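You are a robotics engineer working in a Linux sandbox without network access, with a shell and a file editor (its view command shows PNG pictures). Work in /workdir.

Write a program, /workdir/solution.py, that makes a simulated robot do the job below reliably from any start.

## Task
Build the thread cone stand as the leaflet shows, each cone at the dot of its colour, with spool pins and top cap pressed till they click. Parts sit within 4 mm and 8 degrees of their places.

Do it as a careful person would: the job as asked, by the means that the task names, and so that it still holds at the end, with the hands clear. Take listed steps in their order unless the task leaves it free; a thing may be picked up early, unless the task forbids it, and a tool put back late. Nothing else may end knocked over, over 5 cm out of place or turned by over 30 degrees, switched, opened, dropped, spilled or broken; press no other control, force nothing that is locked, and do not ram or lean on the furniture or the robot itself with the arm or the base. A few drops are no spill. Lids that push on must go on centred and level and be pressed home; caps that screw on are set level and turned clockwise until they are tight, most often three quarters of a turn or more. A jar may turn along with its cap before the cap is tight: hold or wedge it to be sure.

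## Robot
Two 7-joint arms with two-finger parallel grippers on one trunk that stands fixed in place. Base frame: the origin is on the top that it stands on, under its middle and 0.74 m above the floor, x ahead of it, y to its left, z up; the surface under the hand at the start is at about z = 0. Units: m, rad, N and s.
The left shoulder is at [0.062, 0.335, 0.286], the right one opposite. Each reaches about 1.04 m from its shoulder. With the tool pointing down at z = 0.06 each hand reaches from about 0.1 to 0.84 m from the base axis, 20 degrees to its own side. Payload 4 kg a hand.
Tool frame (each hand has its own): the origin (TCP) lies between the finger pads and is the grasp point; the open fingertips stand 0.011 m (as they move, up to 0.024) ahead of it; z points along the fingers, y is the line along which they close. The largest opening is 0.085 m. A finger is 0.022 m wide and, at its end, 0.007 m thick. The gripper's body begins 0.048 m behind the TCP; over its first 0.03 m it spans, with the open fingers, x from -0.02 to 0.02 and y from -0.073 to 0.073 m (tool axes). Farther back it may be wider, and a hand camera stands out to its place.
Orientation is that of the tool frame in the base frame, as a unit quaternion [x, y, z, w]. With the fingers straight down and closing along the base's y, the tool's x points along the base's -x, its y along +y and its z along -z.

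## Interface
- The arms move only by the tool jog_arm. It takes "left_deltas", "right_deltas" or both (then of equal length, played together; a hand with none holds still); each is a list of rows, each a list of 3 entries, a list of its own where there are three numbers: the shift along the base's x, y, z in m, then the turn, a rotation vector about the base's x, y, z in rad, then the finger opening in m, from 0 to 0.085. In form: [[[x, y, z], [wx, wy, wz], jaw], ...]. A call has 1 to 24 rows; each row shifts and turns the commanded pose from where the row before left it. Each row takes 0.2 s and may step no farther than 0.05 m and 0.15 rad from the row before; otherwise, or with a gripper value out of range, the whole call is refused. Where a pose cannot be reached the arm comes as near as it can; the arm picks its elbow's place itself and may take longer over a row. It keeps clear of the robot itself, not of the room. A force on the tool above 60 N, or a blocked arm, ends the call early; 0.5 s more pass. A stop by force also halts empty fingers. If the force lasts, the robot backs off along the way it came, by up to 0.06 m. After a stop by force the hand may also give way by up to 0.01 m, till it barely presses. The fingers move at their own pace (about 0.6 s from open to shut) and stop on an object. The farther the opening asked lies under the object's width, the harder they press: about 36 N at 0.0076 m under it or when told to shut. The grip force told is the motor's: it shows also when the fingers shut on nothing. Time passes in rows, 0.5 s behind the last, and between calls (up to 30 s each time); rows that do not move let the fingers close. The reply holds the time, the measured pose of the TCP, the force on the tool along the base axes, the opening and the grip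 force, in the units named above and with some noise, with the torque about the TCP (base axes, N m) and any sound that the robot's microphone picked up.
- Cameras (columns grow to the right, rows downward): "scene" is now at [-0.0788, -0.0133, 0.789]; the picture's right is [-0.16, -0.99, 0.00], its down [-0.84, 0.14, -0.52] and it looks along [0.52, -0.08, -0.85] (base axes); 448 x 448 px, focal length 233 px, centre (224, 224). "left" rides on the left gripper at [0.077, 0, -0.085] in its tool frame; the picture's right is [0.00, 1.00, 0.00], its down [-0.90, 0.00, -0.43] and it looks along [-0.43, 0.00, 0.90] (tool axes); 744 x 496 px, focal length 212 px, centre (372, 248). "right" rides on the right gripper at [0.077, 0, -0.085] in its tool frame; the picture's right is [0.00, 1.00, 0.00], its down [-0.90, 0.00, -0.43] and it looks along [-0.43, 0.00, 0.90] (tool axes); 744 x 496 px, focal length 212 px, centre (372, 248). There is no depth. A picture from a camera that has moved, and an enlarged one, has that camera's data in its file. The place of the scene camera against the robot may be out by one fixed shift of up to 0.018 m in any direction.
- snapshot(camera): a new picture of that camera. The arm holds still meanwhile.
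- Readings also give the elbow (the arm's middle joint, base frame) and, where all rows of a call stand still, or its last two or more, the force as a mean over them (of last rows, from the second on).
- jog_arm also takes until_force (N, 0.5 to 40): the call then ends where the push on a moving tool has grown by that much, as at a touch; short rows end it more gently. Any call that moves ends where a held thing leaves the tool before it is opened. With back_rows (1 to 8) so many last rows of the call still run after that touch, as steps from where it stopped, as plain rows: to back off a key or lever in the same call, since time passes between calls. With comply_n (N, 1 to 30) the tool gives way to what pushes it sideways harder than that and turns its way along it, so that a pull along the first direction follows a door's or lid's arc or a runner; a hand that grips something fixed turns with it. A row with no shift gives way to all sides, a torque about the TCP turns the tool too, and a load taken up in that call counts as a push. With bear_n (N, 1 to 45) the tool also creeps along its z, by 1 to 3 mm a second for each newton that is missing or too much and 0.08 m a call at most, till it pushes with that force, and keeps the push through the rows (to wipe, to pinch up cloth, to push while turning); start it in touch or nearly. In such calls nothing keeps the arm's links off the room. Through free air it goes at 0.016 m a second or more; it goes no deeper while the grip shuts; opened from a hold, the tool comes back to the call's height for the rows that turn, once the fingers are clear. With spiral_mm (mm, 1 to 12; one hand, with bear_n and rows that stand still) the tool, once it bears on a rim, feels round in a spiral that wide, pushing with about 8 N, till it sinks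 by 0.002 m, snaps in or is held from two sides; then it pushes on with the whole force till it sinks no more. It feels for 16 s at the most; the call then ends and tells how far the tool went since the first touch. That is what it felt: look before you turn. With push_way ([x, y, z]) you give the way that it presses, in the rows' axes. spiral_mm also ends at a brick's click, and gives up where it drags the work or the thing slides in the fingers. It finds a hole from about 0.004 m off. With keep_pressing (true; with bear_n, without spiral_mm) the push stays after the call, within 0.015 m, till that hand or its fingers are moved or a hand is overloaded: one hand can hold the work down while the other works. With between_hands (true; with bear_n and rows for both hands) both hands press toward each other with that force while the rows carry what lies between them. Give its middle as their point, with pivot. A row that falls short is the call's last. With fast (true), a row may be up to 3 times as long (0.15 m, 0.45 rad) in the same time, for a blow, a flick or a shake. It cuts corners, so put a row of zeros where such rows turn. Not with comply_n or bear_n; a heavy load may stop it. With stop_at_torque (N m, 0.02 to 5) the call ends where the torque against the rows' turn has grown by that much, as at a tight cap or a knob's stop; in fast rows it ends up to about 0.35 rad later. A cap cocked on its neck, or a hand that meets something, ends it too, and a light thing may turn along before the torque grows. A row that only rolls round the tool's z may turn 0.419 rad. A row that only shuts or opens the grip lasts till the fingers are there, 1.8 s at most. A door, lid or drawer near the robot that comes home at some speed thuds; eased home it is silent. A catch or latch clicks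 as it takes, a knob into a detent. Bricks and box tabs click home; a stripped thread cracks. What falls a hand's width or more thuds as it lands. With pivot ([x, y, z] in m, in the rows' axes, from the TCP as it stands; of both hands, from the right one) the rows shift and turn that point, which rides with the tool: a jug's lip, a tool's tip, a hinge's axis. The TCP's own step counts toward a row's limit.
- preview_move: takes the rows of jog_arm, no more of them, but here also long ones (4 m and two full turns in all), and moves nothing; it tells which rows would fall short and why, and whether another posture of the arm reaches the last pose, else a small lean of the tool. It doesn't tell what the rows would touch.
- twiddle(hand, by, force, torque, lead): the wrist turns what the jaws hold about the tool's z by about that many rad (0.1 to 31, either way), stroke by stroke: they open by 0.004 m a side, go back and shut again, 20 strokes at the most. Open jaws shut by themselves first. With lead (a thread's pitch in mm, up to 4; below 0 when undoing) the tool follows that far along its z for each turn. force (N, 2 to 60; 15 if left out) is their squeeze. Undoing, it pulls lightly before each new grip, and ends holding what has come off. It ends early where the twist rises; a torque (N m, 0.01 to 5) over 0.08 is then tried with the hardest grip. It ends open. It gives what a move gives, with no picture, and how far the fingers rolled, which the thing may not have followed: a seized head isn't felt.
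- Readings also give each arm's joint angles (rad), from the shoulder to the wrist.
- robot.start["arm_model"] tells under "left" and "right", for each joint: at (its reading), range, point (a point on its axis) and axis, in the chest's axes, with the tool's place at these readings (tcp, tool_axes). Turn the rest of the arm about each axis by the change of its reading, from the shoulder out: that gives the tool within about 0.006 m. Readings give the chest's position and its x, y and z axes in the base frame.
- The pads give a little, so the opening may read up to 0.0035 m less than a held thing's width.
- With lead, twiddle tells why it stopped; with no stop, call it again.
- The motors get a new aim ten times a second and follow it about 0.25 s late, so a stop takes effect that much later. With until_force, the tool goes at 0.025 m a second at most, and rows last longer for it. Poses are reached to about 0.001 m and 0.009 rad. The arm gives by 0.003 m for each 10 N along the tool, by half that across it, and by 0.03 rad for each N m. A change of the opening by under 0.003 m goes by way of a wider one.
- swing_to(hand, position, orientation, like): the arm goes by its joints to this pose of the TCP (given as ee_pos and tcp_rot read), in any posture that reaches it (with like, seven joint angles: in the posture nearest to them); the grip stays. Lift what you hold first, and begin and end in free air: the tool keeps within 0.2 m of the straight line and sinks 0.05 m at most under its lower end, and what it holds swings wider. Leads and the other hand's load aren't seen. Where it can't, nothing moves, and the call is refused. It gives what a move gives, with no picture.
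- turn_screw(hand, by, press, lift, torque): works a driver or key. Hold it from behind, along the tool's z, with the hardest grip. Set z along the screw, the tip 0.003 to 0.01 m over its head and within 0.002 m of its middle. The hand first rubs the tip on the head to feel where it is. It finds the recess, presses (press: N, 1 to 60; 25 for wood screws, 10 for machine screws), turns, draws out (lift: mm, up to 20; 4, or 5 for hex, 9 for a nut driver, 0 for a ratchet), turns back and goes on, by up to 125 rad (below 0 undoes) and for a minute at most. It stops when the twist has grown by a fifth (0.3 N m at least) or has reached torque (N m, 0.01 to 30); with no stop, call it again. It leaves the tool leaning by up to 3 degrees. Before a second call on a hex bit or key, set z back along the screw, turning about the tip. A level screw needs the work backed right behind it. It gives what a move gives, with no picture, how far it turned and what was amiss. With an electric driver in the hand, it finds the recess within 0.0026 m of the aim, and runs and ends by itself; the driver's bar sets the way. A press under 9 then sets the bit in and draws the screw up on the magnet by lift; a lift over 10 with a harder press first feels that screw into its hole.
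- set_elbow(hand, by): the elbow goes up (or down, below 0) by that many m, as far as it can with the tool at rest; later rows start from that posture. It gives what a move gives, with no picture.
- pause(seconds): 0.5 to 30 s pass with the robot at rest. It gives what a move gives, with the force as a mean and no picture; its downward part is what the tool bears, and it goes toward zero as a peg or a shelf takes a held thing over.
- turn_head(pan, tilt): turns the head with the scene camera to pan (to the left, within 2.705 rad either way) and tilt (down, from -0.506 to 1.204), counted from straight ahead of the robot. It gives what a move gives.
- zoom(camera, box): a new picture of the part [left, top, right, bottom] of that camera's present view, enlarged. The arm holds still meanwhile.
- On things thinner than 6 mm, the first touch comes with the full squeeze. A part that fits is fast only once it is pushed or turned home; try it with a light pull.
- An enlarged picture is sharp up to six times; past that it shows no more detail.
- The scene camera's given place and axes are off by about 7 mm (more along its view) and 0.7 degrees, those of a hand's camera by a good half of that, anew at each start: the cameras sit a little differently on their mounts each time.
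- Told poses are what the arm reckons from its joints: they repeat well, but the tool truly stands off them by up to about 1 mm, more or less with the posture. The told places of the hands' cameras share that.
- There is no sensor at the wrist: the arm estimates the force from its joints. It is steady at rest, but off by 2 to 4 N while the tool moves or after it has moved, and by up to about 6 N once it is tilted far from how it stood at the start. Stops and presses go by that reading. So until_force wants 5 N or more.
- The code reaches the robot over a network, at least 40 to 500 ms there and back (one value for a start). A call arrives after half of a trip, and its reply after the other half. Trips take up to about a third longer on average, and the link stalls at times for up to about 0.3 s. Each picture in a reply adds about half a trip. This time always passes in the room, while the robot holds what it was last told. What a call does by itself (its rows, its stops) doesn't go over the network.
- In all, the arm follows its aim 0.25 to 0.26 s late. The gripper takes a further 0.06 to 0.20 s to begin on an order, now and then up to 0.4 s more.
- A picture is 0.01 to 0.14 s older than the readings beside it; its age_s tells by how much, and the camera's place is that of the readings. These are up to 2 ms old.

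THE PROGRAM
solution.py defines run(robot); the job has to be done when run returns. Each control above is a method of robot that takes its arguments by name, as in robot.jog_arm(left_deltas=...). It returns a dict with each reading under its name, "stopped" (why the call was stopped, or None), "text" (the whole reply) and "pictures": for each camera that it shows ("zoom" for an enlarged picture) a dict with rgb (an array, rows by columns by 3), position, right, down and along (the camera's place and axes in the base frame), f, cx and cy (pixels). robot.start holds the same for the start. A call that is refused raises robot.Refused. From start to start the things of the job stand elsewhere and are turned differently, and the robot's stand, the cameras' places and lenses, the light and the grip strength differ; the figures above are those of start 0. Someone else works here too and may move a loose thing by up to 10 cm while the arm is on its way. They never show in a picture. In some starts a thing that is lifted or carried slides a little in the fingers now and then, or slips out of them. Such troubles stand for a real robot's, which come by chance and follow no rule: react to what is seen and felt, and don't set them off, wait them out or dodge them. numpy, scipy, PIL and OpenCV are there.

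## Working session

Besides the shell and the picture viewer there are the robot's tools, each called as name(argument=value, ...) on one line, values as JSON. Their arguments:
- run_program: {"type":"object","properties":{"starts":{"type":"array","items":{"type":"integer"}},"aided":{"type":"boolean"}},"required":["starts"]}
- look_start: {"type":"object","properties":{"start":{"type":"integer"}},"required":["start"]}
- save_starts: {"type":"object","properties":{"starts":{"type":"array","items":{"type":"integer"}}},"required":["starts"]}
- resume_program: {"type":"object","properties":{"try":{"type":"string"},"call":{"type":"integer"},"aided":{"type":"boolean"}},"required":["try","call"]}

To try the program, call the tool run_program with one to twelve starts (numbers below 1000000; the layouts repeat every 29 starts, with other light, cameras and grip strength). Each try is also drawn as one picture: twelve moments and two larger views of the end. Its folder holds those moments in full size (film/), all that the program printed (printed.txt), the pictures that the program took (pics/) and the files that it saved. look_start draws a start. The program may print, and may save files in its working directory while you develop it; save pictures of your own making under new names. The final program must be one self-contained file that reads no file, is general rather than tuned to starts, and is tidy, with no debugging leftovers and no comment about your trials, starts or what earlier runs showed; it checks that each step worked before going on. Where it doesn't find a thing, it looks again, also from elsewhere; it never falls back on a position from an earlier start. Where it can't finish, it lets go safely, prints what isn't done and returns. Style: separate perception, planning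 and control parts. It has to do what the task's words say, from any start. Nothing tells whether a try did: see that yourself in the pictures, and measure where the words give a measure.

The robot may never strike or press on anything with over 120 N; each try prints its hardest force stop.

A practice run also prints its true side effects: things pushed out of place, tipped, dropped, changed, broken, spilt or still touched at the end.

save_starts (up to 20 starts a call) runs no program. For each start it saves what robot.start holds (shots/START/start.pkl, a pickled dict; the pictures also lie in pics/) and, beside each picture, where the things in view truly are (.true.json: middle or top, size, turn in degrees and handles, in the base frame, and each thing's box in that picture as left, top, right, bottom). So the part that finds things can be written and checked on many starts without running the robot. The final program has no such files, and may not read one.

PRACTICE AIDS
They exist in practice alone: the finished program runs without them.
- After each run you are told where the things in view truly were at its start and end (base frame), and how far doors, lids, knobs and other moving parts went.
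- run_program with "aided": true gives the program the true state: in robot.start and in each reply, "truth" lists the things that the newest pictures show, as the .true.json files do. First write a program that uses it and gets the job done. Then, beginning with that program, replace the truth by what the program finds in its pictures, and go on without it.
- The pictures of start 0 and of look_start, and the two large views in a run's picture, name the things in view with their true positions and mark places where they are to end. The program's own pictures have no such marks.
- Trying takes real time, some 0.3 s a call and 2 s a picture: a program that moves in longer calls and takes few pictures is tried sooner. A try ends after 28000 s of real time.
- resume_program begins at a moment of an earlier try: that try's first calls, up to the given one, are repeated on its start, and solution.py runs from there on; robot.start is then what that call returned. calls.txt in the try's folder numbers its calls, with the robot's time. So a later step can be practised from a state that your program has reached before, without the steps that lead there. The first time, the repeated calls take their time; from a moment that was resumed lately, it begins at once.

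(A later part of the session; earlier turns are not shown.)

```bash
cd /workdir && wc -l src/*.py && cat dev/build.sh && cat src/a_head.py src/b_geometry.py src/c_shapes.py
```

```text
    20 src/a_head.py
   246 src/b_geometry.py
   146 src/c_shapes.py
   177 src/d_fit.py
   121 src/e_colour.py
   142 src/f_parts.py
   276 src/g_bench.py
   107 src/h_chain.py
   268 src/i_plan.py
   145 src/m_control.py
   470 src/p_job.py
  2118 total
#!/bin/bash
# usage: [WATCH=seconds] build.sh [extra files...]   (with extra files a watchdog is added)
cd /workdir; cat src/[a-y]_*.py "$@" > solution.py
if [ $# -gt 0 ]; then echo -e "\nWATCH=${WATCH:-3000}" >> solution.py; cat dev/watchdog.py >> solution.py; fi
python3 -c "import ast;ast.parse(open('solution.py').read())"
"""Builds the thread cone stand of the leaflet.

The file has five parts: geometry (poses, solids, the parts' shapes), perception (pictures to
poses), planning (reach, clearance, choice of grasps), control (the arms) and the job itself.
Lengths are in metres and angles in radians; poses are in the base frame unless named otherwise.
"""
import contextlib
import copy
import functools
import itertools
from collections import Counter, namedtuple
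from dataclasses import dataclass, field

import cv2
import numpy as np
from scipy.ndimage import maximum_filter1d
from scipy.optimize import least_squares
from scipy.spatial import ConvexHull
from scipy.spatial.transform import Rotation

# ======================================================================================
# Geometry
# ======================================================================================

X, Y, Z = np.eye(3)


def unit(v):
    return np.asarray(v, float) / np.maximum(np.linalg.norm(v, axis=-1, keepdims=True), 1e-12)


def rot(rotvec):
    return Rotation.from_rotvec(rotvec).as_matrix()


def rotvec_of(matrix):
    return Rotation.from_matrix(matrix).as_rotvec()


def angle_of(matrix):
    return np.arccos(np.clip((np.trace(matrix, axis1=-2, axis2=-1) - 1) / 2, -1, 1))


def rot_between(a, b):
    """The least rotation that takes the unit vector a to the unit vector b."""
    axis = np.cross(a, b)
    return rot(unit(axis) * np.arctan2(np.linalg.norm(axis), a @ b))


def wrap(angle, period=2 * np.pi):
    return (angle + period / 2) % period - period / 2


def compass(count, span=2 * np.pi):
    return np.arange(count) * span / count


class Pose:
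    """A place p and an orientation R, whose columns are the frame's axes; or an array of them."""

    def __init__(self, p=(0, 0, 0), R=np.eye(3)):
        p, R = np.asarray(p, float), np.asarray(R, float)
        batch = np.broadcast_shapes(p.shape[:-1], R.shape[:-2])
        self.p, self.R = np.broadcast_to(p, batch + (3,)), np.broadcast_to(R, batch + (3, 3))

    def __matmul__(self, other):
        return Pose(self.p + (self.R @ other.p[..., None])[..., 0], self.R @ other.R)

    def __getitem__(self, index):
        return Pose(self.p[index], self.R[index])

    def __iter__(self):
        return (self[i] for i in range(len(self.p)))

    def flat(self):
        return Pose(self.p.reshape(-1, 3), self.R.reshape(-1, 3, 3))

    def inverse(self):
        back = self.R.swapaxes(-1, -2)
        return Pose(-(back @ self.p[..., None])[..., 0], back)

    def to_world(self, points):
        return np.asarray(points) @ self.R.swapaxes(-1, -2) + (self.p[..., None, :] if self.p.ndim > 1 else self.p)

    def to_local(self, points):
        return (np.asarray(points) - self.p) @ self.R

    def shifted(self, by):
        return Pose(self.p + by, self.R)

    def at_height(self, z):
        return self.shifted(np.multiply.outer(z - self.p[..., 2], Z))

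    def turned_about(self, point, turn):
        return Pose(point + turn @ (self.p - point), turn @ self.R)

    @property
    def axis(self):
        return self.R[..., 2]

    @property
    def tilt(self):
        return np.arccos(np.clip(self.R[..., 2, 2], -1, 1))

    @property
    def yaw(self):
        return np.arctan2(self.R[..., 1, 0], self.R[..., 0, 0])


def stack(poses):
    poses = [pose.flat() for pose in poses]
    return Pose(np.concatenate([pose.p for pose in poses]), np.concatenate([pose.R for pose in poses]))


def upright(p, yaw=0.0):
    return Pose(p, rot(np.multiply.outer(yaw, Z)))


def circle(radius, z, count=24, centre=(0, 0)):
    a = compass(count)
    return np.c_[centre[0] + radius * np.cos(a), centre[1] + radius * np.sin(a), np.full(count, z)]


def rectangle(hx, hy, z, centre=(0, 0)):
    return np.array([[centre[0] + sx * hx, centre[1] + sy * hy, z]
                     for sx, sy in ((-1, -1), (1, -1), (1, 1), (-1, 1))])


def outline(corners):
    """The sides of a closed polygon, as pairs of end points."""
    return list(zip(corners, np.roll(corners, -1, axis=0)))


class Solid:
    """A convex body, with the straight edges, rims and cone walls that show in a picture."""

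    def __init__(self, corners, lines=(), rings=(), walls=()):
        self.corners = np.asarray(corners, float)
        hull = ConvexHull(self.corners)
        self.planes, self.triangles = np.unique(hull.equations.round(7), axis=0), self.corners[hull.simplices]
        self.lines, self.rings, self.walls = list(lines), list(rings), list(walls)

    def distance(self, points):
        """A lower bound of each point's distance from the body; below 0 inside it."""
        return (points @ self.planes[:, :3].T + self.planes[:, 3]).max(axis=-1)

    def hides(self, points, eye, skin):
        """Whether the body, grown by skin, lies between each point and the eye."""
        start = points @ self.planes[:, :3].T + self.planes[:, 3] - skin
        slope = (eye - points) @ self.planes[:, :3].T
        cross = -start / np.where(np.abs(slope) < 1e-12, 1e-12, slope)
        enter = np.where(slope < 0, cross, 0).max(axis=-1).clip(0)
        leave = np.where(slope >= 0, cross, 1).min(axis=-1).clip(None, 1)
        return enter < leave

    def surface(self, spacing):
        """Points spread over the surface; corners come first."""
        count = int(np.ptp(self.corners, axis=0).max() / spacing * 1.5) + 1
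        shares = np.array([(i, j, count - i - j) for i in range(count + 1) for j in range(count + 1 - i)]) / count
        points = np.r_[self.corners, (shares @ self.triangles).reshape(-1, 3)]
        return points[np.unique(np.rint(points / spacing), axis=0, return_index=True)[1]]


def block(hx, hy, z0, z1, centre=(0, 0)):
    low, high = rectangle(hx, hy, z0, centre), rectangle(hx, hy, z1, centre)
    return Solid(np.r_[low, high], lines=outline(low) + outline(high) + list(zip(low, high)))


def turned(profile, rims=(0, -1), count=24):
    """A convex body of revolution from (radius, z) pairs; rims lists the ones with a sharp edge."""
    return Solid(np.concatenate([circle(r, z, count) for r, z in profile]),
                 rings=[(*profile[i], 0, 0) for i in rims], walls=list(zip(profile, profile[1:])))


def prism(half_x, profile):
    return Solid([(x, y, z) for x in (-half_x, half_x) for y, z in profile])


def rod(a, b, radius):
    """A thick straight piece with rounded ends."""
    ball = np.concatenate([circle(0.7, -0.7, 4), circle(1, 0, 8), circle(0.7, 0.7, 4), [Z, -Z]]) * radius
    return Solid(np.r_[ball + a, ball + b])


class Shape:
    """A rigid thing: solids and marks (circles and lines on their faces), z up from its foot."""

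    def __init__(self, solids, rings=(), lines=()):
        self.solids = solids
        self.rings = [r for s in solids for r in s.rings] + list(rings)
        self.lines = [line for s in solids for line in s.lines] + list(lines)
        self.walls = [w for s in solids for w in s.walls]
        self.corners = np.concatenate([s.corners for s in solids])
        self.height = self.corners[:, 2].max()
        self.middle = Z * self.height / 2
        self.radius = np.linalg.norm(self.corners - self.middle, axis=1).max()

    def surface(self):
        return np.concatenate([s.surface(0.005) for s in self.solids])

    def edges(self, eye, spacing):
        """Points along the edges that show from the eye (own frame), and their directions."""
        lines = list(self.lines)
        for (r0, z0), (r1, z1) in self.walls:
            cosine = (r0 + (r1 - r0) * (eye[2] - z0) / (z1 - z0)) / max(np.hypot(*eye[:2]), 1e-9)
            if abs(cosine) < 1:
                for a in np.arctan2(eye[1], eye[0]) + np.array([-1, 1]) * np.arccos(cosine):
                    out = np.array([np.cos(a), np.sin(a), 0])
                    lines.append((r0 * out + z0 * Z, r1 * out + z1 * Z))
        points, directions = [], []
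        for a, b in lines:
            count = int(np.clip(np.linalg.norm(b - a) / spacing, 2, 40))
            points.append(a + np.outer((np.arange(count) + 0.7) / (count + 0.4), b - a))
            directions.append(np.tile(unit(b - a), (count, 1)))
        for r, z, x, y in self.rings:
            ring = circle(r, z, int(np.clip(2 * np.pi * r / spacing, 12, 90)), (x, y))
            points.append(ring)
            directions.append(np.cross(Z, ring - [x, y, z]) / r)
        points, directions = np.concatenate(points), np.concatenate(directions)
        shown = ~self.hides(points, eye, -0.00005)
        return points[shown], directions[shown]

    def hides(self, points, eye, skin):
        return np.any([s.hides(points, eye, skin) for s in self.solids], axis=0)

    def distance(self, points):
        return np.min([s.distance(points) for s in self.solids], axis=0)


class Relief:
    """The height of what stands on each spot of the table; bodies are (shape, pose) pairs."""

    CORNER, EXTENT = np.array([-0.3, -1.0]), np.array([1.6, 2.0])

    def __init__(self, bodies, margin, floor=0.0):
        self.cell = max(0.0015, margin / 4)
        self.heights = np.full((self.EXTENT / self.cell).astype(int), floor + margin, np.float32)
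        for shape, pose in bodies:
            for solid in shape.solids:
                self._raise(solid, pose, margin)

    def _index(self, points):
        return np.rint((points[..., :2] - self.CORNER) / self.cell).astype(int).clip(0, np.add(self.heights.shape, -1))

    def _raise(self, solid, pose, margin):
        corners = pose.to_world(solid.corners)
        low, high = self._index(corners.min(axis=0) - margin), self._index(corners.max(axis=0) + margin) + 1
        x, y = (self.CORNER[i] + self.cell * np.arange(low[i], high[i]) for i in (0, 1))
        normals = solid.planes[:, :3] @ pose.R.T
        rise = np.where(np.abs(normals[:, 2]) < 1e-6, 1e-6, normals[:, 2])
        z = (margin - solid.planes[:, 3] + normals @ pose.p
             - x[:, None, None] * normals[:, 0] - y[:, None] * normals[:, 1]) / rise
        top = np.minimum(z[..., rise > 0].min(axis=-1), corners[:, 2].max() + margin)
        patch = self.heights[low[0]:high[0], low[1]:high[1]]
        np.maximum(patch, np.where(top > z[..., rise < 0].max(axis=-1), top, 0), out=patch)

    def under(self, points):
        index = self._index(points)
        return self.heights[index[..., 0], index[..., 1]]

    def lack(self, points):
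        """How far each set of points must rise to be clear; below 0 where it is."""
        return (self.under(points) - points[..., 2]).max(axis=-1)


COLOURS = ("yellow", "red", "green", "blue")

# The project board, a pink mat with a rack: x runs along the rack, y points to the leaflet.
MAT_TOP = 0.006
MAT_HALF = (0.336, 0.195)
RACK_Y = 0.095
PIN_SLOTS, MAST_SLOTS = (-0.125, -0.075, 0.075, 0.125), (-0.025, 0.025)
PIN_SLOT_FLOOR = 0.013
BOARD = Shape([block(*MAT_HALF, 0, MAT_TOP)]
              + [block(half, 0.018, MAT_TOP - 0.001, 0.0265, (side * x, RACK_Y))
                 for half, x in ((0.02, 0.025), (0.046, 0.097)) for side in (-1, 1)])
LEAFLET = Shape([prism(0.215, [(0.2, 0), (0.352, 0.27), (0.365, 0.27), (0.4, 0)])])

# The table round the board, and the wall that it stands against.
TABLE_LOW, TABLE_HIGH = np.array([-0.7, -0.45]), np.array([0.57, 0.4])
WALL_Y = 0.425
WALL = Shape([block(1.3, 0.2, 0, 1.4, (0, WALL_Y + 0.2))])

# The base plate: its origin is under the mast socket, x runs along the row of holes and y points
# away from the coloured dots.
PLATE_TOP, SOCKET_TOP = 0.018, 0.044
HOLES_X = (-0.118, -0.048, 0.048, 0.118)
DOTS_Y, DOT_RADIUS = -0.039, 0.006
PLATE = Shape([block(0.155, 0.044, 0, PLATE_TOP, (0, -0.004)), block(0.012, 0.012, PLATE_TOP - 0.001, SOCKET_TOP)],
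              rings=[(r, PLATE_TOP, x, y) for x in HOLES_X for r, y in ((0.003, 0), (DOT_RADIUS, DOTS_Y))],
              lines=outline(rectangle(0.0063, 0.0063, SOCKET_TOP)))

BAR_SOLIDS = [block(0.132, 0.008, 0.0001, 0.0099), block(0.012, 0.011, 0, 0.01)]
BAR_EYELETS = [(r, z, x, 0) for x in HOLES_X for r in (0.0027, 0.0056) for z in (0, 0.01)]
BAR_WITH_PEG = Shape(BAR_SOLIDS + [turned([(0.003, 0.009), (0.003, 0.0173), (0.0019, 0.0187)], rims=(2,))],
                     rings=BAR_EYELETS)


@dataclass(eq=False)
class Kind:
    """A sort of part.

    The fingers may hold it between the heights of zone and aim at the height grip, where it is
    width thick. It looks the same in so many turns round its axis, and upside down if two_ended;
    on its side its axis dips by slope. Slim parts come in the rack. The first solid of its shape is
    of the material. Spare grips are (x, width) pairs, off its axis.
    """
    name: str
    shape: Shape
    material: str
    width: float
    grip: float
    zone: tuple
    turns: int = 24
    two_ended: bool = False
    slope: float = 0.0
    slim: bool = False
    spare_grips: tuple = ()

    @property
    def round(self):
        return self.turns > 4

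    def symmetries(self):
        turns = upright(np.zeros(3), compass(self.turns))
        return stack([turns] + [turns @ Pose(Z * self.shape.height, rot(np.pi * Y))] * self.two_ended)


PIN = Kind("spool pin", Shape([turned([(0.0045, 0.012), (0.0045, 0.0718), (0.003, 0.075)], rims=(0, 2)),
                               turned([(0.003, 0), (0.003, 0.013)], rims=(0,))]),
           "steel", 0.009, 0.056, (0.035, 0.072), slim=True)
HOLDER = Kind("cone holder", Shape([turned([(0.0201, 0), (0.01655, 0.034)])],
                                   rings=[(0.0049, z, 0, 0) for z in (0, 0.034)]),
              "grey", 0.04, 0.019, (0.004, 0.034), slope=0.104)
CONE_SHAPE = Shape([turned([(0.0262, 0.0069), (0.0295, 0.0126), (0.0215, 0.0957), (0.019, 0.099)], rims=(1, 3)),
                    turned([(0.025, 0), (0.0241, 0.008)], rims=(0,)), turned([(0.0143, 0.0989), (0.0129, 0.112)])],
                   rings=[(0.0099, 0.112, 0, 0)])
CONES = {colour: Kind(colour + " cone", CONE_SHAPE, colour, 0.048, 0.083, (0.05, 0.096), slope=0.096)
         for colour in COLOURS}
LOWER_MAST = Kind("lower mast", Shape([block(0.0058, 0.0058, 0, 0.105)]),
                  "steel", 0.012, 0.086, (0.06, 0.105), turns=4, two_ended=True, slim=True)
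JOINER = Kind("mast joiner", Shape([block(0.01, 0.01, 0, 0.048)],
                                   lines=outline(rectangle(0.0064, 0.0064, 0)) + outline(rectangle(0.0064, 0.0064, 0.048))),
              "black", 0.02, 0.034, (0.012, 0.048), turns=4, two_ended=True)
UPPER_MAST = Kind("upper mast", Shape([block(0.0058, 0.0058, 0, 0.0843), block(0.0042, 0.0042, 0.084, 0.0935),
                                       turned([(0.003, 0.093), (0.003, 0.1016), (0.0019, 0.103)], rims=(2,))]),
                  "steel", 0.012, 0.066, (0.04, 0.084), turns=4, slim=True)
BAR = Kind("guide bar", Shape(BAR_SOLIDS, rings=BAR_EYELETS,
                              lines=outline(rectangle(0.0045, 0.0045, 0)) + outline(rectangle(0.0045, 0.0045, 0.01))),
           "black", 0.022, 0.005, (0, 0.01), turns=2, two_ended=True,
           spare_grips=tuple((x, 0.016) for x in (0.035, 0.06, 0.09, 0.12)))
CAP = Kind("top cap", Shape([turned([(0.011, 0), (0.011, 0.016), (0.01, 0.018), (0.007, 0.02)], rims=(0, 1))],
                            rings=[(0.0032, 0, 0, 0)]),
           "brass", 0.022, 0.010, (0.001, 0.016))
LOOSE_PARTS = [HOLDER] * 4 + list(CONES.values()) + [JOINER, BAR, CAP]
RACKED_PARTS = [PIN] * 4 + [LOWER_MAST, UPPER_MAST]
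TALLEST = 0.125

# One step of the leaflet: the part's foot ends at (x, 0, z) in the plate's frame, after sliding
# down by entry; on is the step whose part takes it up, or None for the plate itself.
Step = namedtuple("Step", "kind x z entry on clicks", defaults=(None, False))


def leaflet_steps(dot_colours):
    pins = [Step(PIN, x, 0.006, 0.012, clicks=True) for x in HOLES_X]
    holders = [Step(HOLDER, pin.x, PLATE_TOP, 0.063, pin) for pin in pins]
    cones = [Step(CONES[colour], pin.x, PLATE_TOP, 0.063, pin) for pin, colour in zip(pins, dot_colours)]
    lower = Step(LOWER_MAST, 0, PLATE_TOP, 0.026)
    joiner = Step(JOINER, 0, 0.101, 0.022, lower)
    upper = Step(UPPER_MAST, 0, 0.127, 0.022, joiner)
    bar = Step(BAR, 0, 0.2115, 0.0185, upper)
    cap = Step(CAP, 0, 0.2215, 0.0087, bar, clicks=True)
    return pins + holders + cones + [lower, joiner, upper, bar, cap]


# The robot's own head post and arm columns.
POST = Shape([turned([(0.046, 0), (0.046, 0.08)], count=12), block(0.078, 0.028, 0.07, 0.115),
              rod([0, 0, 0.1], [-0.08, 0, 0.72], 0.025)])
COLUMNS = Shape([rod([0.06, y, 0], [0.06, y, 0.3], 0.055) for y in (-0.333, 0.333)])


def fingertip_reach(opening):
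    """How far the fingertips stand ahead of the TCP."""
    return np.sqrt(0.057 ** 2 - (opening / 2 - 0.006) ** 2) - 0.0328


@functools.lru_cache(maxsize=None)
def finger_shape(millimetres):
    """The pads, their links and the palm in the tool frame, at an opening."""
    gap, tip = millimetres / 2000, fingertip_reach(millimetres / 1000)
    pad = [(gap, tip), (gap + 0.0075, tip), (gap + 0.014, tip - 0.008), (gap + 0.014, tip - 0.0375), (gap, tip - 0.0375)]
    links = [(gap, tip - 0.037), (gap + 0.016, tip - 0.036), (gap + 0.033, tip - 0.046),
             (0.064 + gap / 4, -0.09), (0, -0.1), (0, -0.048)]
    return Shape([prism(half, [(side * y, z) for y, z in profile])
                  for half, profile in ((0.011, pad), (0.019, links)) for side in (-1, 1)])


WRIST = Shape([turned([(0.045, -0.3), (0.038, -0.22), (0.038, -0.098)], count=12),
               block(0.03, 0.017, -0.12, -0.082, (0.07, 0)), block(0.014, 0.025, -0.122, -0.082, (-0.043, 0)),
               block(0.024, 0.047, -0.17, -0.136, (0.058, 0))])


@functools.lru_cache(maxsize=None)
def hand_points(*openings):
    """Points on the hand in the tool frame, with the fingers at each of the openings (mm)."""
    fingers = [solid.surface(0.007 if i < 2 else 0.014)
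               for opening in openings for i, solid in enumerate(finger_shape(opening).solids)]
    return np.concatenate(fingers + [solid.surface(0.02) for solid in WRIST.solids])
```

```bash
cd /workdir && cat src/p_job.py
```

```text
# ======================================================================================
# The job
# ======================================================================================

class Builder:
    """Surveys the table and carries out the leaflet's steps, checking each."""

    def __init__(self, robot):
        self.robot = robot
        self.arms = [Arm(robot, side) for side in ("left", "right")]
        self.eyes = Eyes(robot, {arm.side: arm for arm in self.arms})
        self.bench, self.steps, self.unclicked = None, [], []

    # ---- moving about

    def travel(self, arm, goals, then=None):
        """Moves to the first of the goals that has a clear route and returns its number. then gives,
        for a goal's number, a pose that must be in reach from there."""
        for other in self.arms:
            if other is not arm:
                self.park(other)
        if arm.reversed and all(np.linalg.norm(goal.p - arm.pose.p) > 0.2 for goal in goals):
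            self.park(arm)
        return self.move(arm, goals, then)

    def move(self, arm, goals, then=None):
        planner = Planner(self.bench)
        for retry in (False, True):
            for number, goal in enumerate(goals):
                for path in itertools.islice(planner.routes(arm, goal, arm.load), 3):
                    if arm.can_follow(stack([path, then(number)]) if then else path):
                        arm.follow(path)
                        return number
            if goals and not retry:
                arm.raise_elbow()
        raise Trouble(f"the {arm.side} arm finds no way")

    def park(self, arm):
        if not arm.resting:
            self.move(arm, list(parked(arm)))
            if arm.reversed:
                arm.unwind()
            arm.resting = True

    def look_at(self, arm, points, distance, near=None, unlike=(), without=None):
        planner = Planner(self.bench, without)
        self.travel(arm, planner.viewpoints(arm, points, distance, near or arm.aim, unlike))

    def by_nearness(self, point, arms):
        return sorted(arms, key=lambda arm: np.linalg.norm(point - arm.chain.shoulder) + 0.15 * arm.reluctance)

    @property
    def sighted_arms(self):
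        """The arms whose cameras have been measured."""
        return [arm for arm in self.arms if arm.side in self.eyes.mounts]

    # ---- finding things

    def survey(self):
        """Finds the board, the plate and the parts, and measures the cameras on the way."""
        for arm in self.arms:
            arm.raise_elbow()
            arm.go(raised(arm), 0.04)
        views, plate, colours, board = self.find_stand()
        self.bench = bench = Bench(upright(board.p * [1, 1, 0], board.yaw), plate)
        self.steps = leaflet_steps(colours)
        for arm in self.arms:
            arm.wall_gap = bench.wall_gap
        plates, close = [], []
        for arm in self.by_nearness(plate.p, self.arms)[::-1]:
            try:
                found, wide = self.calibrate(arm)
                plates, close = plates + [found], close + wide
            except Trouble as trouble:
                print(f"Trouble: {trouble}.")
        if not plates:
            raise Trouble("neither hand camera makes out the plate")
        bench.put_plate(upright(np.mean([found.p for found in plates], axis=0), plates[-1].yaw))
        bench.measure_board(bench.plate @ plate.inverse() @ bench.board, close)
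        self.eyes.mounts["scene"] = views[0].told.inverse() @ bench.board @ board.inverse() @ views[0].told
        for view in views:
            view.pose = view.told @ self.eyes.mounts["scene"]
        for view in close + views[1:]:
            bench.update(view, LOOSE_PARTS if view in close[::2] else ())
        self.search(lambda: not bench.unseen(), seen=views[1:] + close, limit=8)

    def find_stand(self):
        """Scene views, with the plate, its dots' colours and the board as the scene camera has them."""
        for pan, tilt in ((0, 1.05), (0.3, 0.95), (-0.3, 0.95)):
            self.robot.turn_head(pan=pan, tilt=tilt)
            views = self.scene_views()
            for plate, colours in filter(None, map(find_plate, views[1:])):
                board = find_board(views[0], plate)
                if board:
                    spread = [0.002, 0.002, 0.004, 0.005, 0.005, 0.005]
                    return views, plate, colours, fit_shape(BOARD, board, views, spread, screens=[(PLATE, plate)]).pose
        raise Trouble("the base plate on its board is not to be seen")

    def scene_views(self):
        """The scene camera's whole view, then enlarged parts that cover the table."""
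        return [self.eyes.take("scene")] + [self.eyes.take("scene", rectangle(0.25, 0.27, 0.03, (x, y)))
                                            for y in (0, -0.33, 0.33) for x in (0.5, 0.2, 0.85)]

    def calibrate(self, arm):
        """Measures a hand camera's place on its mount; returns the plate's pose and some wide views."""
        poses, zooms, wide = [], [], []
        for _ in range(6):
            self.look_at(arm, self.bench.plate.to_world(PLATE.corners[4:8]), 0.3, unlike=poses)
            poses.append(arm.pose)
            zooms.append(self.eyes.take(arm.side, around(PLATE, self.bench.plate, 0.035)))
            wide.append(self.eyes.take(arm.side))
            if len(zooms) >= 3:
                found = find_plate(zooms[0]) or find_plate(zooms[-1])
                result = calibrate(zooms, found[0] if found else self.bench.plate)
                if result:
                    self.eyes.mounts[arm.side] = result[0]
                    for view in wide:
                        view.pose = view.told @ result[0]
                    return result[1], wide
        raise Trouble(f"the {arm.side} camera cannot make out the plate")

    def search(self, found, seen=(), limit=16):
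        """Looks over the table from the hands until found: first where something went missing and at
        what the views in seen hide."""
        bench = self.bench
        local = np.stack(np.meshgrid(np.arange(-0.52, 0.55, 0.04), np.arange(-0.42, 0.35, 0.04), 0.02), -1).reshape(-1, 3)
        spots = bench.board.to_world(local)
        spots[:, 2] = bench.ground.under(spots) + 0.008
        spots = spots[bench.on_table(spots) & (LEAFLET.distance(local) > 0.01)]
        spots = spots[(POST.distance(spots) > 0.02) & (COLUMNS.distance(spots) > 0.02)]
        rank = np.linalg.norm(spots - (bench.board.p if bench.lost_at is None else bench.lost_at), axis=1)
        rank += np.any([view.shows(spots, bench.bodies()) & (view.scale(spots) > 450) for view in seen], axis=0)
        spots = spots[np.argsort(rank)]
        for _ in range(limit):
            if found() or not len(spots):
                break
            view = self.view_of(circle(0.04, 0, 8) + spots[0], 0.27)
            if view:
                bench.update(view)
                spots = spots[1:][~(view.shows(spots[1:], bench.bodies(), 20) & (view.scale(spots[1:]) > 550))]
            else:
                spots = spots[np.linalg.norm(spots - spots[0], axis=1) > 0.07]
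        return found()

    def view_of(self, points, distance, unlike=()):
        """A wide view of the points from whichever hand gets there, or None."""
        for arm in self.by_nearness(points.mean(axis=0), self.sighted_arms):
            goals = Planner(self.bench).viewpoints(arm, points, distance, arm.aim, unlike)
            if goals:
                with contextlib.suppress(Trouble):
                    self.travel(arm, goals)
                    return self.eyes.take(arm.side)
        return None

    # ---- taking a part

    def choose(self, kind, seat):
        """A part of the kind and the ways to take it: to the seat, or else to the resting places that
        come with them."""
        if not self.search(lambda: self.bench.free(kind)):
            raise Trouble(f"no {kind.name} is to be found")
        things = sorted(self.bench.free(kind), key=lambda t: np.linalg.norm(t.middle - (seat or self.bench.plate).p)
                        - 0.3 * (t.rating > SURE) - t.inspected)
        for direct, limit in ((True, 6), (False, 16), (True, 16)) if seat else ((False, 16),):
            for thing in things:
                planner = Planner(self.bench, thing)
                if not direct and thing.staged > 2:
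                    continue
                for goals in [seat @ kind.symmetries] if direct else self.resting_places(planner, kind, thing.pose.tilt > 0.8):
                    ways = planner.transfers(thing, goals, self.sighted_arms, limit, anyhow=not direct)
                    if ways:
                        return thing, ways, None if direct else goals
        return things[0], [], None

    def resting_places(self, planner, kind, may_lie):
        """Sets of poses at which a part may be set down: standing, or else on its side."""
        spots = planner.free_spots(kind, [arm for arm in self.sighted_arms if not arm.hemmed_in] or self.arms)
        standing = [spot @ kind.symmetries for spot in spots]
        turns = attitudes(kind)[np.abs(attitudes(kind)[:, 2, 2]) < 0.5]
        lying = [resting(kind.shape, turns, spot.p, self.bench.ground) for spot in spots if may_lie and len(turns)]
        return [stack(goals) for goals in (standing, lying) if goals]

    def fetch(self, kind, seat):
        """Picks up a part in a grip that suits the seat, and returns the arm that has it. With no seat,
        only puts the part aside."""
        for _ in range(12):
            if self.bench.lost_at is not None:
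                self.search(lambda: not self.bench.unseen(), limit=4)
                self.bench.lost_at = None
            thing, ways, stage = self.choose(kind, seat)
            arm = ways[0].arm if ways else self.by_nearness(thing.middle, self.sighted_arms)[0]
            ways = [way for way in ways if way.arm is arm]
            try:
                if not thing.inspected:
                    self.inspect(arm, thing, hovering(ways[0].grasp) if ways else arm.aim)
                elif not ways:
                    self.bench.forget(thing)
                    raise Trouble(f"the {kind.name} cannot be taken where it is")
                elif self.take(thing, ways):
                    if stage:
                        self.set_down(arm, stage, thing.staged + 1)
                    if not (stage and seat):
                        return arm
            except Trouble:
                thing.setbacks.update({(arm, way.hold.pitch): 3 for way in ways})
                raise
        raise Trouble(f"the {kind.name} was not picked up")

    def make_room(self, steps):
        """Puts aside the parts of these steps that the growing stand would hem in."""
        for number, step in enumerate(steps):
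            later = self.bench.after(steps[:number])
            seats = later.seat(step) @ step.kind.symmetries
            for thing in later.free(step.kind):
                near = thing.state == "loose" and later.stand_gap(thing.middle) < STAND_ROOM
                if near and not Planner(later, thing).transfers(thing, seats, self.sighted_arms, 5):
                    self.insist(lambda: self.fetch(step.kind, None), 2, needed=False)

    def inspect(self, arm, thing, near):
        """Measures a loose thing from close by, and forgets it if it is not there."""
        shape, tried = thing.kind.shape, []
        while len(tried) < 2 and thing in self.bench.things and not thing.inspected:
            self.look_at(arm, thing.pose.to_world(shape.corners), 0.22 + 0.3 * shape.radius, near, tried, thing)
            tried.append(arm.pose)
            self.bench.update(self.eyes.take(arm.side), [thing.kind])
            if thing in self.bench.things:
                self.bench.inspect(self.eyes.take(arm.side, around(*thing.body, 0.025)), thing)
        if thing in self.bench.things and not thing.inspected:
            self.bench.forget(thing, ghost=True)

    def take(self, thing, ways):
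        """Grips the thing in the first way that works out; returns False if it has to be looked at anew."""
        arm, kind = ways[0].arm, thing.kind
        arm.opening = ways[0].hold.opening
        way = ways[self.travel(arm, [hovering(way.grasp) for way in ways], lambda i: ways[i].grasp)]
        if arm.opening != way.hold.opening:
            arm.grip(way.hold.opening)
        if not self.still_clear(arm, thing, way.grasp):
            return False
        view = self.eyes.take(arm.side, around(*thing.body, 0.012))
        fit = refit(view, thing, self.bench.bodies(thing))
        if fit.support < 0.3 or np.linalg.norm(fit.pose.to_world(kind.shape.middle) - thing.middle) > 0.006:
            thing.state, thing.inspected = "loose", False
            return False
        grasp = fit.pose @ thing.pose.inverse() @ way.grasp
        arm.go(hovering(grasp).shifted(0.3 * (grasp.p - hovering(grasp).p)))
        for force in (7, 9):
            touched = arm.feel(grasp, force) and gap(arm.pose, grasp) > 0.003
            if not touched:
                break
        tool = arm.pose
        if not touched:
            arm.grip(0)
        if touched or not -0.005 < arm.width - way.hold.width < 0.007:
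            arm.grip(way.hold.opening)
            arm.go(hovering(grasp))
            thing.setbacks[arm, way.hold.pitch] += 1
            thing.state, thing.inspected = "loose", False
            return False
        self.bench.forget(thing)
        held = way.hold.pose.inverse().shifted((tool.inverse() @ grasp).p * [1, 0, 1])
        arm.load = Load(kind, held, held, arm.width)
        arm.go(arm.aim.shifted(0.03 * Z), 0.01)
        return True

    def still_clear(self, arm, thing, grasp):
        """Looks round from above a grasp; returns whether nothing has been moved into the hand's way."""
        self.bench.update(self.eyes.take(arm.side))
        if thing not in self.bench.things or self.bench.lost_at is not None:
            return False
        return np.isfinite(Planner(self.bench, thing).crowding(grasp.flat(), hand_points(millimetres(arm.opening)))[0])

    def set_down(self, arm, goals, staged):
        """Leaves the load at one of the goal poses, to be taken again."""
        load = arm.load
        places = Planner(self.bench).placings(arm, load, goals)
        tools = [place @ load.held.inverse() for place in places]
        number = self.travel(arm, [tool.shifted(0.04 * Z) for tool in tools], lambda i: tools[i])
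        self.measure_load(arm)
        tool = places[number] @ load.held.inverse()
        arm.go(tool.shifted(0.015 * Z))
        for _ in range(3):
            if not arm.feel(tool.shifted(-0.006 * Z), 5, 0.002) or arm.pose.p[2] < tool.p[2] + 0.004:
                break
        arm.release()
        self.bench.things.append(Thing(load.kind, places[number], scale=1000, staged=staged))
        arm.go(hovering(arm.aim))

    # ---- putting a part in

    def measure_load(self, arm, view=None):
        """Fits the load's pose in the fingers; returns whether it was made out."""
        view = view or self.eyes.take(arm.side, around(arm.load.kind.shape, arm.pose @ arm.load.held, 0.02))
        fit = fit_held(view, arm.load.kind, arm.pose @ arm.load.taken, arm.pose)
        if fit.support > 0.3:
            arm.load.held = arm.pose.inverse() @ fit.pose
        return fit.support > 0.3

    def sight_in(self, arm, step):
        """Brings the load near its seat and measures both; returns the pose that the load must take."""
        load = arm.load
        for _ in range(4):
            planner = Planner(self.bench)
            ways = [(goal, peek) for goal in planner.placings(arm, load, self.bench.seat(step) @ step.kind.symmetries)
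                    for peek in planner.peeks(arm, load, goal, step)[:2]]
            goal = ways[self.travel(arm, [peek for _, peek in ways], lambda i: ways[i][0] @ load.held.inverse())][0]
            mouth, before = goal.p + step.entry * Z, load.held
            view = self.eyes.take(arm.side, np.r_[around(load.kind.shape, arm.pose @ load.held, 0.012),
                                                  circle(0.02, 0, 8) + mouth])
            if not self.measure_load(arm, view) or gap(before, load.held) > 0.008:
                continue
            shape, pose = self.bench.target(step)
            screens = [(load.kind.shape, arm.pose @ load.held)] + [t.body for t in self.bench.things if t.pose is not pose]
            fit = fit_shape(shape, pose, [view], [0.002, 0.002, 0, 0.003, 0.003, 0.006], pivot=mouth, screens=screens)
            if fit.support > 0.3:
                return goal.shifted(((fit.pose @ pose.inverse()).to_world(mouth) - mouth) * [1, 1, 0])
        raise Trouble(f"the seat of the {step.kind.name} was not made out")

    def slide_in(self, arm, step, goal):
        """Lowers the load onto its seat, trying round the mouth if it stands on the rim; returns whether
        it went in. A touch beside the mouth tells how far a slim part has slid down in the fingers."""
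        load, heights = arm.load, []
        beside = [goal.R @ [0.005, 0.005, 0], np.zeros(3)] * load.kind.slim
        for offset in [np.zeros(3), *beside, *circle(0.002, 0, 6)]:
            tool = goal.shifted(offset) @ load.held.inverse()
            arm.go(tool.shifted((step.entry + 0.02) * Z))
            arm.feel(tool.shifted(-0.004 * Z), 6, 0.002 + 0.04 * step.entry)
            if arm.pose.p[2] - tool.p[2] > 0.0025 and not arm.clicked:
                arm.feel(tool.shifted(-0.006 * Z), 10, 0.002)
            if arm.pose.p[2] - tool.p[2] > 0.005 and not load.kind.slim:
                self.measure_load(arm)
            heights.append((arm.pose @ load.held).p[2] - goal.p[2])
            if step.clicks and arm.clicked or heights[-1] < 0.005 + max(max(heights) - step.entry, 0):
                return True
            arm.go(arm.aim.at_height(tool.p[2] + step.entry + 0.02))
        return False

    def press_home(self, arm, force):
        """Presses down from a touch, and eases off again."""
        if not arm.feel(arm.aim.shifted(-0.015 * Z), force, 0.0015):
            arm.jog(stack([arm.aim.at_height(arm.pose.p[2])]))

    def press_with_fingertips(self, arm, top):
        """Presses on a part's top with the shut hand, where the grip was too weak to make it click."""
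        arm.grip(0)
        tool = Pose(top - fingertip_reach(0) * arm.aim.axis, arm.aim.R)
        self.travel(arm, [tool.shifted(0.03 * Z)], lambda _: tool)
        if arm.feel(tool.shifted(-0.004 * Z), 8):
            self.press_home(arm, 35)
        arm.go(hovering(arm.aim))

    def put_in(self, step):
        """Fetches the step's part, unless a hand has it already, and leaves it on its seat."""
        arm = next((arm for arm in self.arms if arm.load), None) or self.fetch(step.kind, self.bench.seat(step))
        goal = self.sight_in(arm, step)
        arm.clicked = False
        if not self.slide_in(arm, step, goal):
            raise Trouble(f"the {step.kind.name} did not go in")
        if step.clicks and not arm.clicked:
            self.press_home(arm, 24)
        self.bench.note_seated(step, goal)
        arm.release()
        arm.go(hovering(arm.aim))

    def confirm(self, arm, step):
        """Checks that a released part is on its seat, from elsewhere too if need be."""
        thing, tried = self.bench.seated[step], []
        shape, goal = thing.body
        for attempt in range(3):
            if attempt:
                self.look_at(arm, goal.to_world(shape.corners), 0.22, unlike=tried, without=thing)
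            tried.append(arm.pose)
            view = self.eyes.take(arm.side, around(shape, goal, 0.012))
            fit = fit_shape(shape, goal, [view], [0.0015, 0.0015, 0.001, 0.008, 0.008, 0], screens=self.bench.bodies(thing))
            if fit.support > 0.3:
                thing.pose = Pose(fit.pose.p, goal.R).at_height(goal.p[2])
                return
        self.bench.note_unseated(step)
        raise Trouble(f"the {step.kind.name} is not on its seat")

    def install(self, step):
        if step not in self.bench.seated:
            self.put_in(step)
        thing = self.bench.seated[step]
        arm = min(self.sighted_arms, key=lambda arm: np.linalg.norm(arm.pose.p - thing.middle))
        if step.clicks and not arm.clicked:
            self.press_with_fingertips(arm, thing.pose.to_world(step.kind.shape.height * Z))
        self.confirm(arm, step)
        if step.clicks and not arm.clicked:
            self.unclicked.append(step)

    # ---- the whole job

    def recover(self):
        """Finds out after a trouble whether the hands still hold their loads, and sets down one that
        has failed twice, to take it anew."""
        for arm in self.arms:
            if arm.load:
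                load, arm.load = arm.load, None
                arm.grip(0)
                if arm.width > 0.4 * load.width:
                    arm.load = load
                    load.setbacks += 1
                    if load.setbacks > 1:
                        self.unload(arm)
                else:
                    self.bench.lost_at = arm.pose.p * [1, 1, 0]
                    arm.grip(load.width + GRASP_PLAY)

    def unload(self, arm):
        """Sets the load down wherever the arm can."""
        for goals in self.resting_places(Planner(self.bench), arm.load.kind, True):
            with contextlib.suppress(Trouble):
                return self.set_down(arm, goals, 1)

    def insist(self, action, attempts, needed=True):
        """Tries an action until it goes through."""
        for attempts_left in reversed(range(attempts)):
            try:
                return action()
            except Trouble as trouble:
                self.recover()
                if needed and not attempts_left:
                    raise
                print(f"Trouble: {trouble}.")

    def review(self):
        """Looks the finished stand over from two sides, and takes off the list what is out of place."""
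        outer = {step: thing for step, thing in self.bench.seated.items() if step.kind in (*CONES.values(), BAR, CAP)}
        points, doubtful, poses = np.array([thing.middle for thing in outer.values()]), set(outer), []
        arm = self.by_nearness(self.bench.plate.p, self.sighted_arms)[0]
        for _ in range(3):
            with contextlib.suppress(Trouble):
                self.look_at(arm, points, 0.3, unlike=poses)
            poses.append(arm.pose)
            view = self.eyes.take(arm.side, np.r_[points + 0.06 * Z, points - 0.06 * Z])
            doubtful -= {step for step in doubtful if refit(view, outer[step], self.bench.bodies(outer[step])).support > 0.3}
            if not doubtful:
                break
        for step in doubtful:
            self.bench.note_unseated(step)

    def build(self):
        self.survey()
        first_cone = next(number for number, step in enumerate(self.steps) if step.kind in CONES.values())
        for number, step in enumerate(self.steps):
            if number == first_cone:
                self.make_room(self.steps[number:])
            self.insist(lambda: self.install(step), 5)
        self.review()

    def finish(self):
        """Sets down what the hands hold, takes them clear and tells what is not done."""
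        for arm in self.arms if self.bench else []:
            if arm.load:
                self.unload(arm)
            with contextlib.suppress(Trouble):
                self.park(arm)
        undone = [step.kind.name for step in self.steps if step not in self.bench.seated] if self.bench else ["all parts"]
        undone += [step.kind.name + " (no click heard)" for step in self.unclicked]
        print("Not in place: " + ", ".join(undone) + "." if undone else "The stand is built.")


def run(robot):
    builder = Builder(robot)
    try:
        builder.build()
    except Trouble as trouble:
        print(f"Stopped: {trouble}.")
    builder.finish()
```

```bash
cd /workdir && cat src/m_control.py
```

```text
# ======================================================================================
# Control
# ======================================================================================

class Trouble(Exception):
    """A step did not go as planned; the text says how."""


class Arm:
    """One arm; aim is the commanded pose of its tool, and load what it holds."""

    def __init__(self, robot, side):
        self.robot, self.side = robot, side
        start = robot.start
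        self.chain = Chain(start["arm_model"][side], Pose(start["chest position"], np.array(start["chest axes"]).T))
        self.clicked, self.resting, self.load = False, False, None
        self.wall_gap = lambda points: np.full(points.shape[:-1], np.inf)
        self._read(start)
        self.aim, self.opening = self.pose, OPEN

    @property
    def hemmed_in(self):
        """Whether the elbow could swing into the wall."""
        return bool(self.wall_gap(self.chain.shoulder) < 0.45)

    @property
    def reversed(self):
        """Whether the upper arm has rolled over, which leaves the shoulder little of its range."""
        return abs(self.joints[2]) > 1.7

    @property
    def reluctance(self):
        """What it costs to call on this arm rather than the other."""
        return 0.4 * self.resting + 2 * self.hemmed_in

    def _read(self, reply):
        side = self.side
        self.pose = Pose(reply[side + "_ee_pos"], Rotation.from_quat(reply[side + "_tcp_rot"]).as_matrix())
        self.width = reply[side + "_gripper_width"]
        self.joints = np.array(reply[side + "_joint angles"])
        sounds = " ".join(line for line in reply["text"].splitlines() if line.startswith("heard"))
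        self.clicked = self.clicked or "snap" in sounds or "click" in sounds
        return reply["stopped"]

    def _rows(self, poses):
        before = stack([self.aim, poses[:-1]])
        turns = rotvec_of(poses.R @ before.R.swapaxes(1, 2))
        return {self.side + "_deltas": [[shift.tolist(), turn.tolist(), self.opening]
                                        for shift, turn in zip(poses.p - before.p, turns)]}

    def jog(self, poses, **how):
        """Runs through the poses, one to a row; returns why the arm stopped early, or None."""
        self.resting = False
        for part in np.array_split(np.arange(len(poses.p)), -(-len(poses.p) // 24)):
            stopped = self._read(self.robot.jog_arm(**self._rows(poses[part]), **how))
            self.aim = poses[part[-1]]
            if stopped:
                self.aim = Pose(self.pose.p, self.aim.R if how else self.pose.R)
            if self.load and self.width < 0.4 * self.load.width:
                raise Trouble(f"the {self.load.kind.name} slipped out of the fingers")
            if stopped:
                return stopped
        return None

    def can_follow(self, path):
        picked = np.unique(np.linspace(0, len(path.p) - 1, 24).round().astype(int))
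        try:
            return "every row is in reach" in self.robot.preview_move(**self._rows(path[picked]))["text"]
        except self.robot.Refused:
            return False

    def rows_along(self, path):
        stops = stack([self.aim, path])
        legs = [straight(stops[i], stops[i + 1], 0.045) for i in range(len(path.p)) if gap(stops[i], stops[i + 1]) > 1e-6]
        return stack(legs + [path[-1]])

    def steady_rows(self, rows):
        """How many of the rows can be run before the elbow strays from its highest place."""
        q = self.chain.track(self.joints, rows)
        elbows = self.chain.forward(q)[1][:, 3]
        off = np.linalg.norm(elbows - self.chain.solve(rows)[2][:, 3], axis=1)
        cramped = (self.wall_gap(elbows) < ELBOW_ROOM + 0.025) | self.hemmed_in & (np.abs(q[:, 6]) > 2.3)
        strays = (off > 0.15) | (off > 0.015) & cramped | (off > 0.04) & (np.abs(q[:, 2]) > 1.0)
        return strays.argmax() if strays.any() else len(q)

    def follow(self, path):
        """A long move through free air, with halts to raise the elbow where it would stray."""
        rows = self.rows_along(path)
        for _ in range(8):
            count = self.steady_rows(rows)
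            if count >= len(rows.p) - 1:
                break
            if count:
                self.run(rows[:count])
                rows = rows[count:]
            self.raise_elbow()
            if self.steady_rows(rows[:1]) == 0:
                self.run(rows[:1])
                rows = rows[1:]
        self.run(rows)

    def run(self, rows):
        """Runs the rows and makes sure that the tool arrives."""
        stopped = self.jog(rows)
        if not stopped and 0.0015 < gap(self.pose, self.aim) < 0.03:
            self.aim = self.pose
            stopped = self.jog(stack([straight(self.aim, rows[-1]), rows[-1]]))
        if stopped or gap(self.pose, rows[-1]) > 0.004:
            self.aim = self.pose
            raise Trouble(f"the {self.side} arm did not get through: {stopped or 'it fell short'}")
        self.aim = self.aim.shifted(0.4 * (self.pose.p - self.aim.p))

    def go(self, pose, step=0.03):
        self.run(self.rows_along(straight(self.aim, pose, step)))

    def feel(self, pose, force, step=0.004):
        """Goes toward the pose until the push has grown by force; returns whether it touched."""
        return self.jog(straight(self.aim, pose, step), until_force=force) is not None

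    def grip(self, opening):
        self.opening = float(np.clip(opening, 0, OPEN))
        self.jog(stack([self.aim] * 2))

    def release(self):
        load, self.load = self.load, None
        self.grip(load.width + RELEASE_PLAY)

    def raise_elbow(self):
        self._read(self.robot.set_elbow(hand=self.side, by=0.15))
        self.aim = self.pose

    def unwind(self):
        """Swings the joints back to the usual posture; the tool stays where it is."""
        with contextlib.suppress(self.robot.Refused):
            self._read(self.robot.swing_to(hand=self.side, position=self.pose.p.tolist(),
                                           orientation=Rotation.from_matrix(self.pose.R).as_quat().tolist(),
                                           like=self.chain.solve(self.pose.flat())[0][0].tolist()))
        self.aim = self.pose


def gap(a, b):
    """How far two poses differ, as a length."""
    return max(np.linalg.norm(a.p - b.p), 0.15 * np.linalg.norm(rotvec_of(a.R @ b.R.T)))
```

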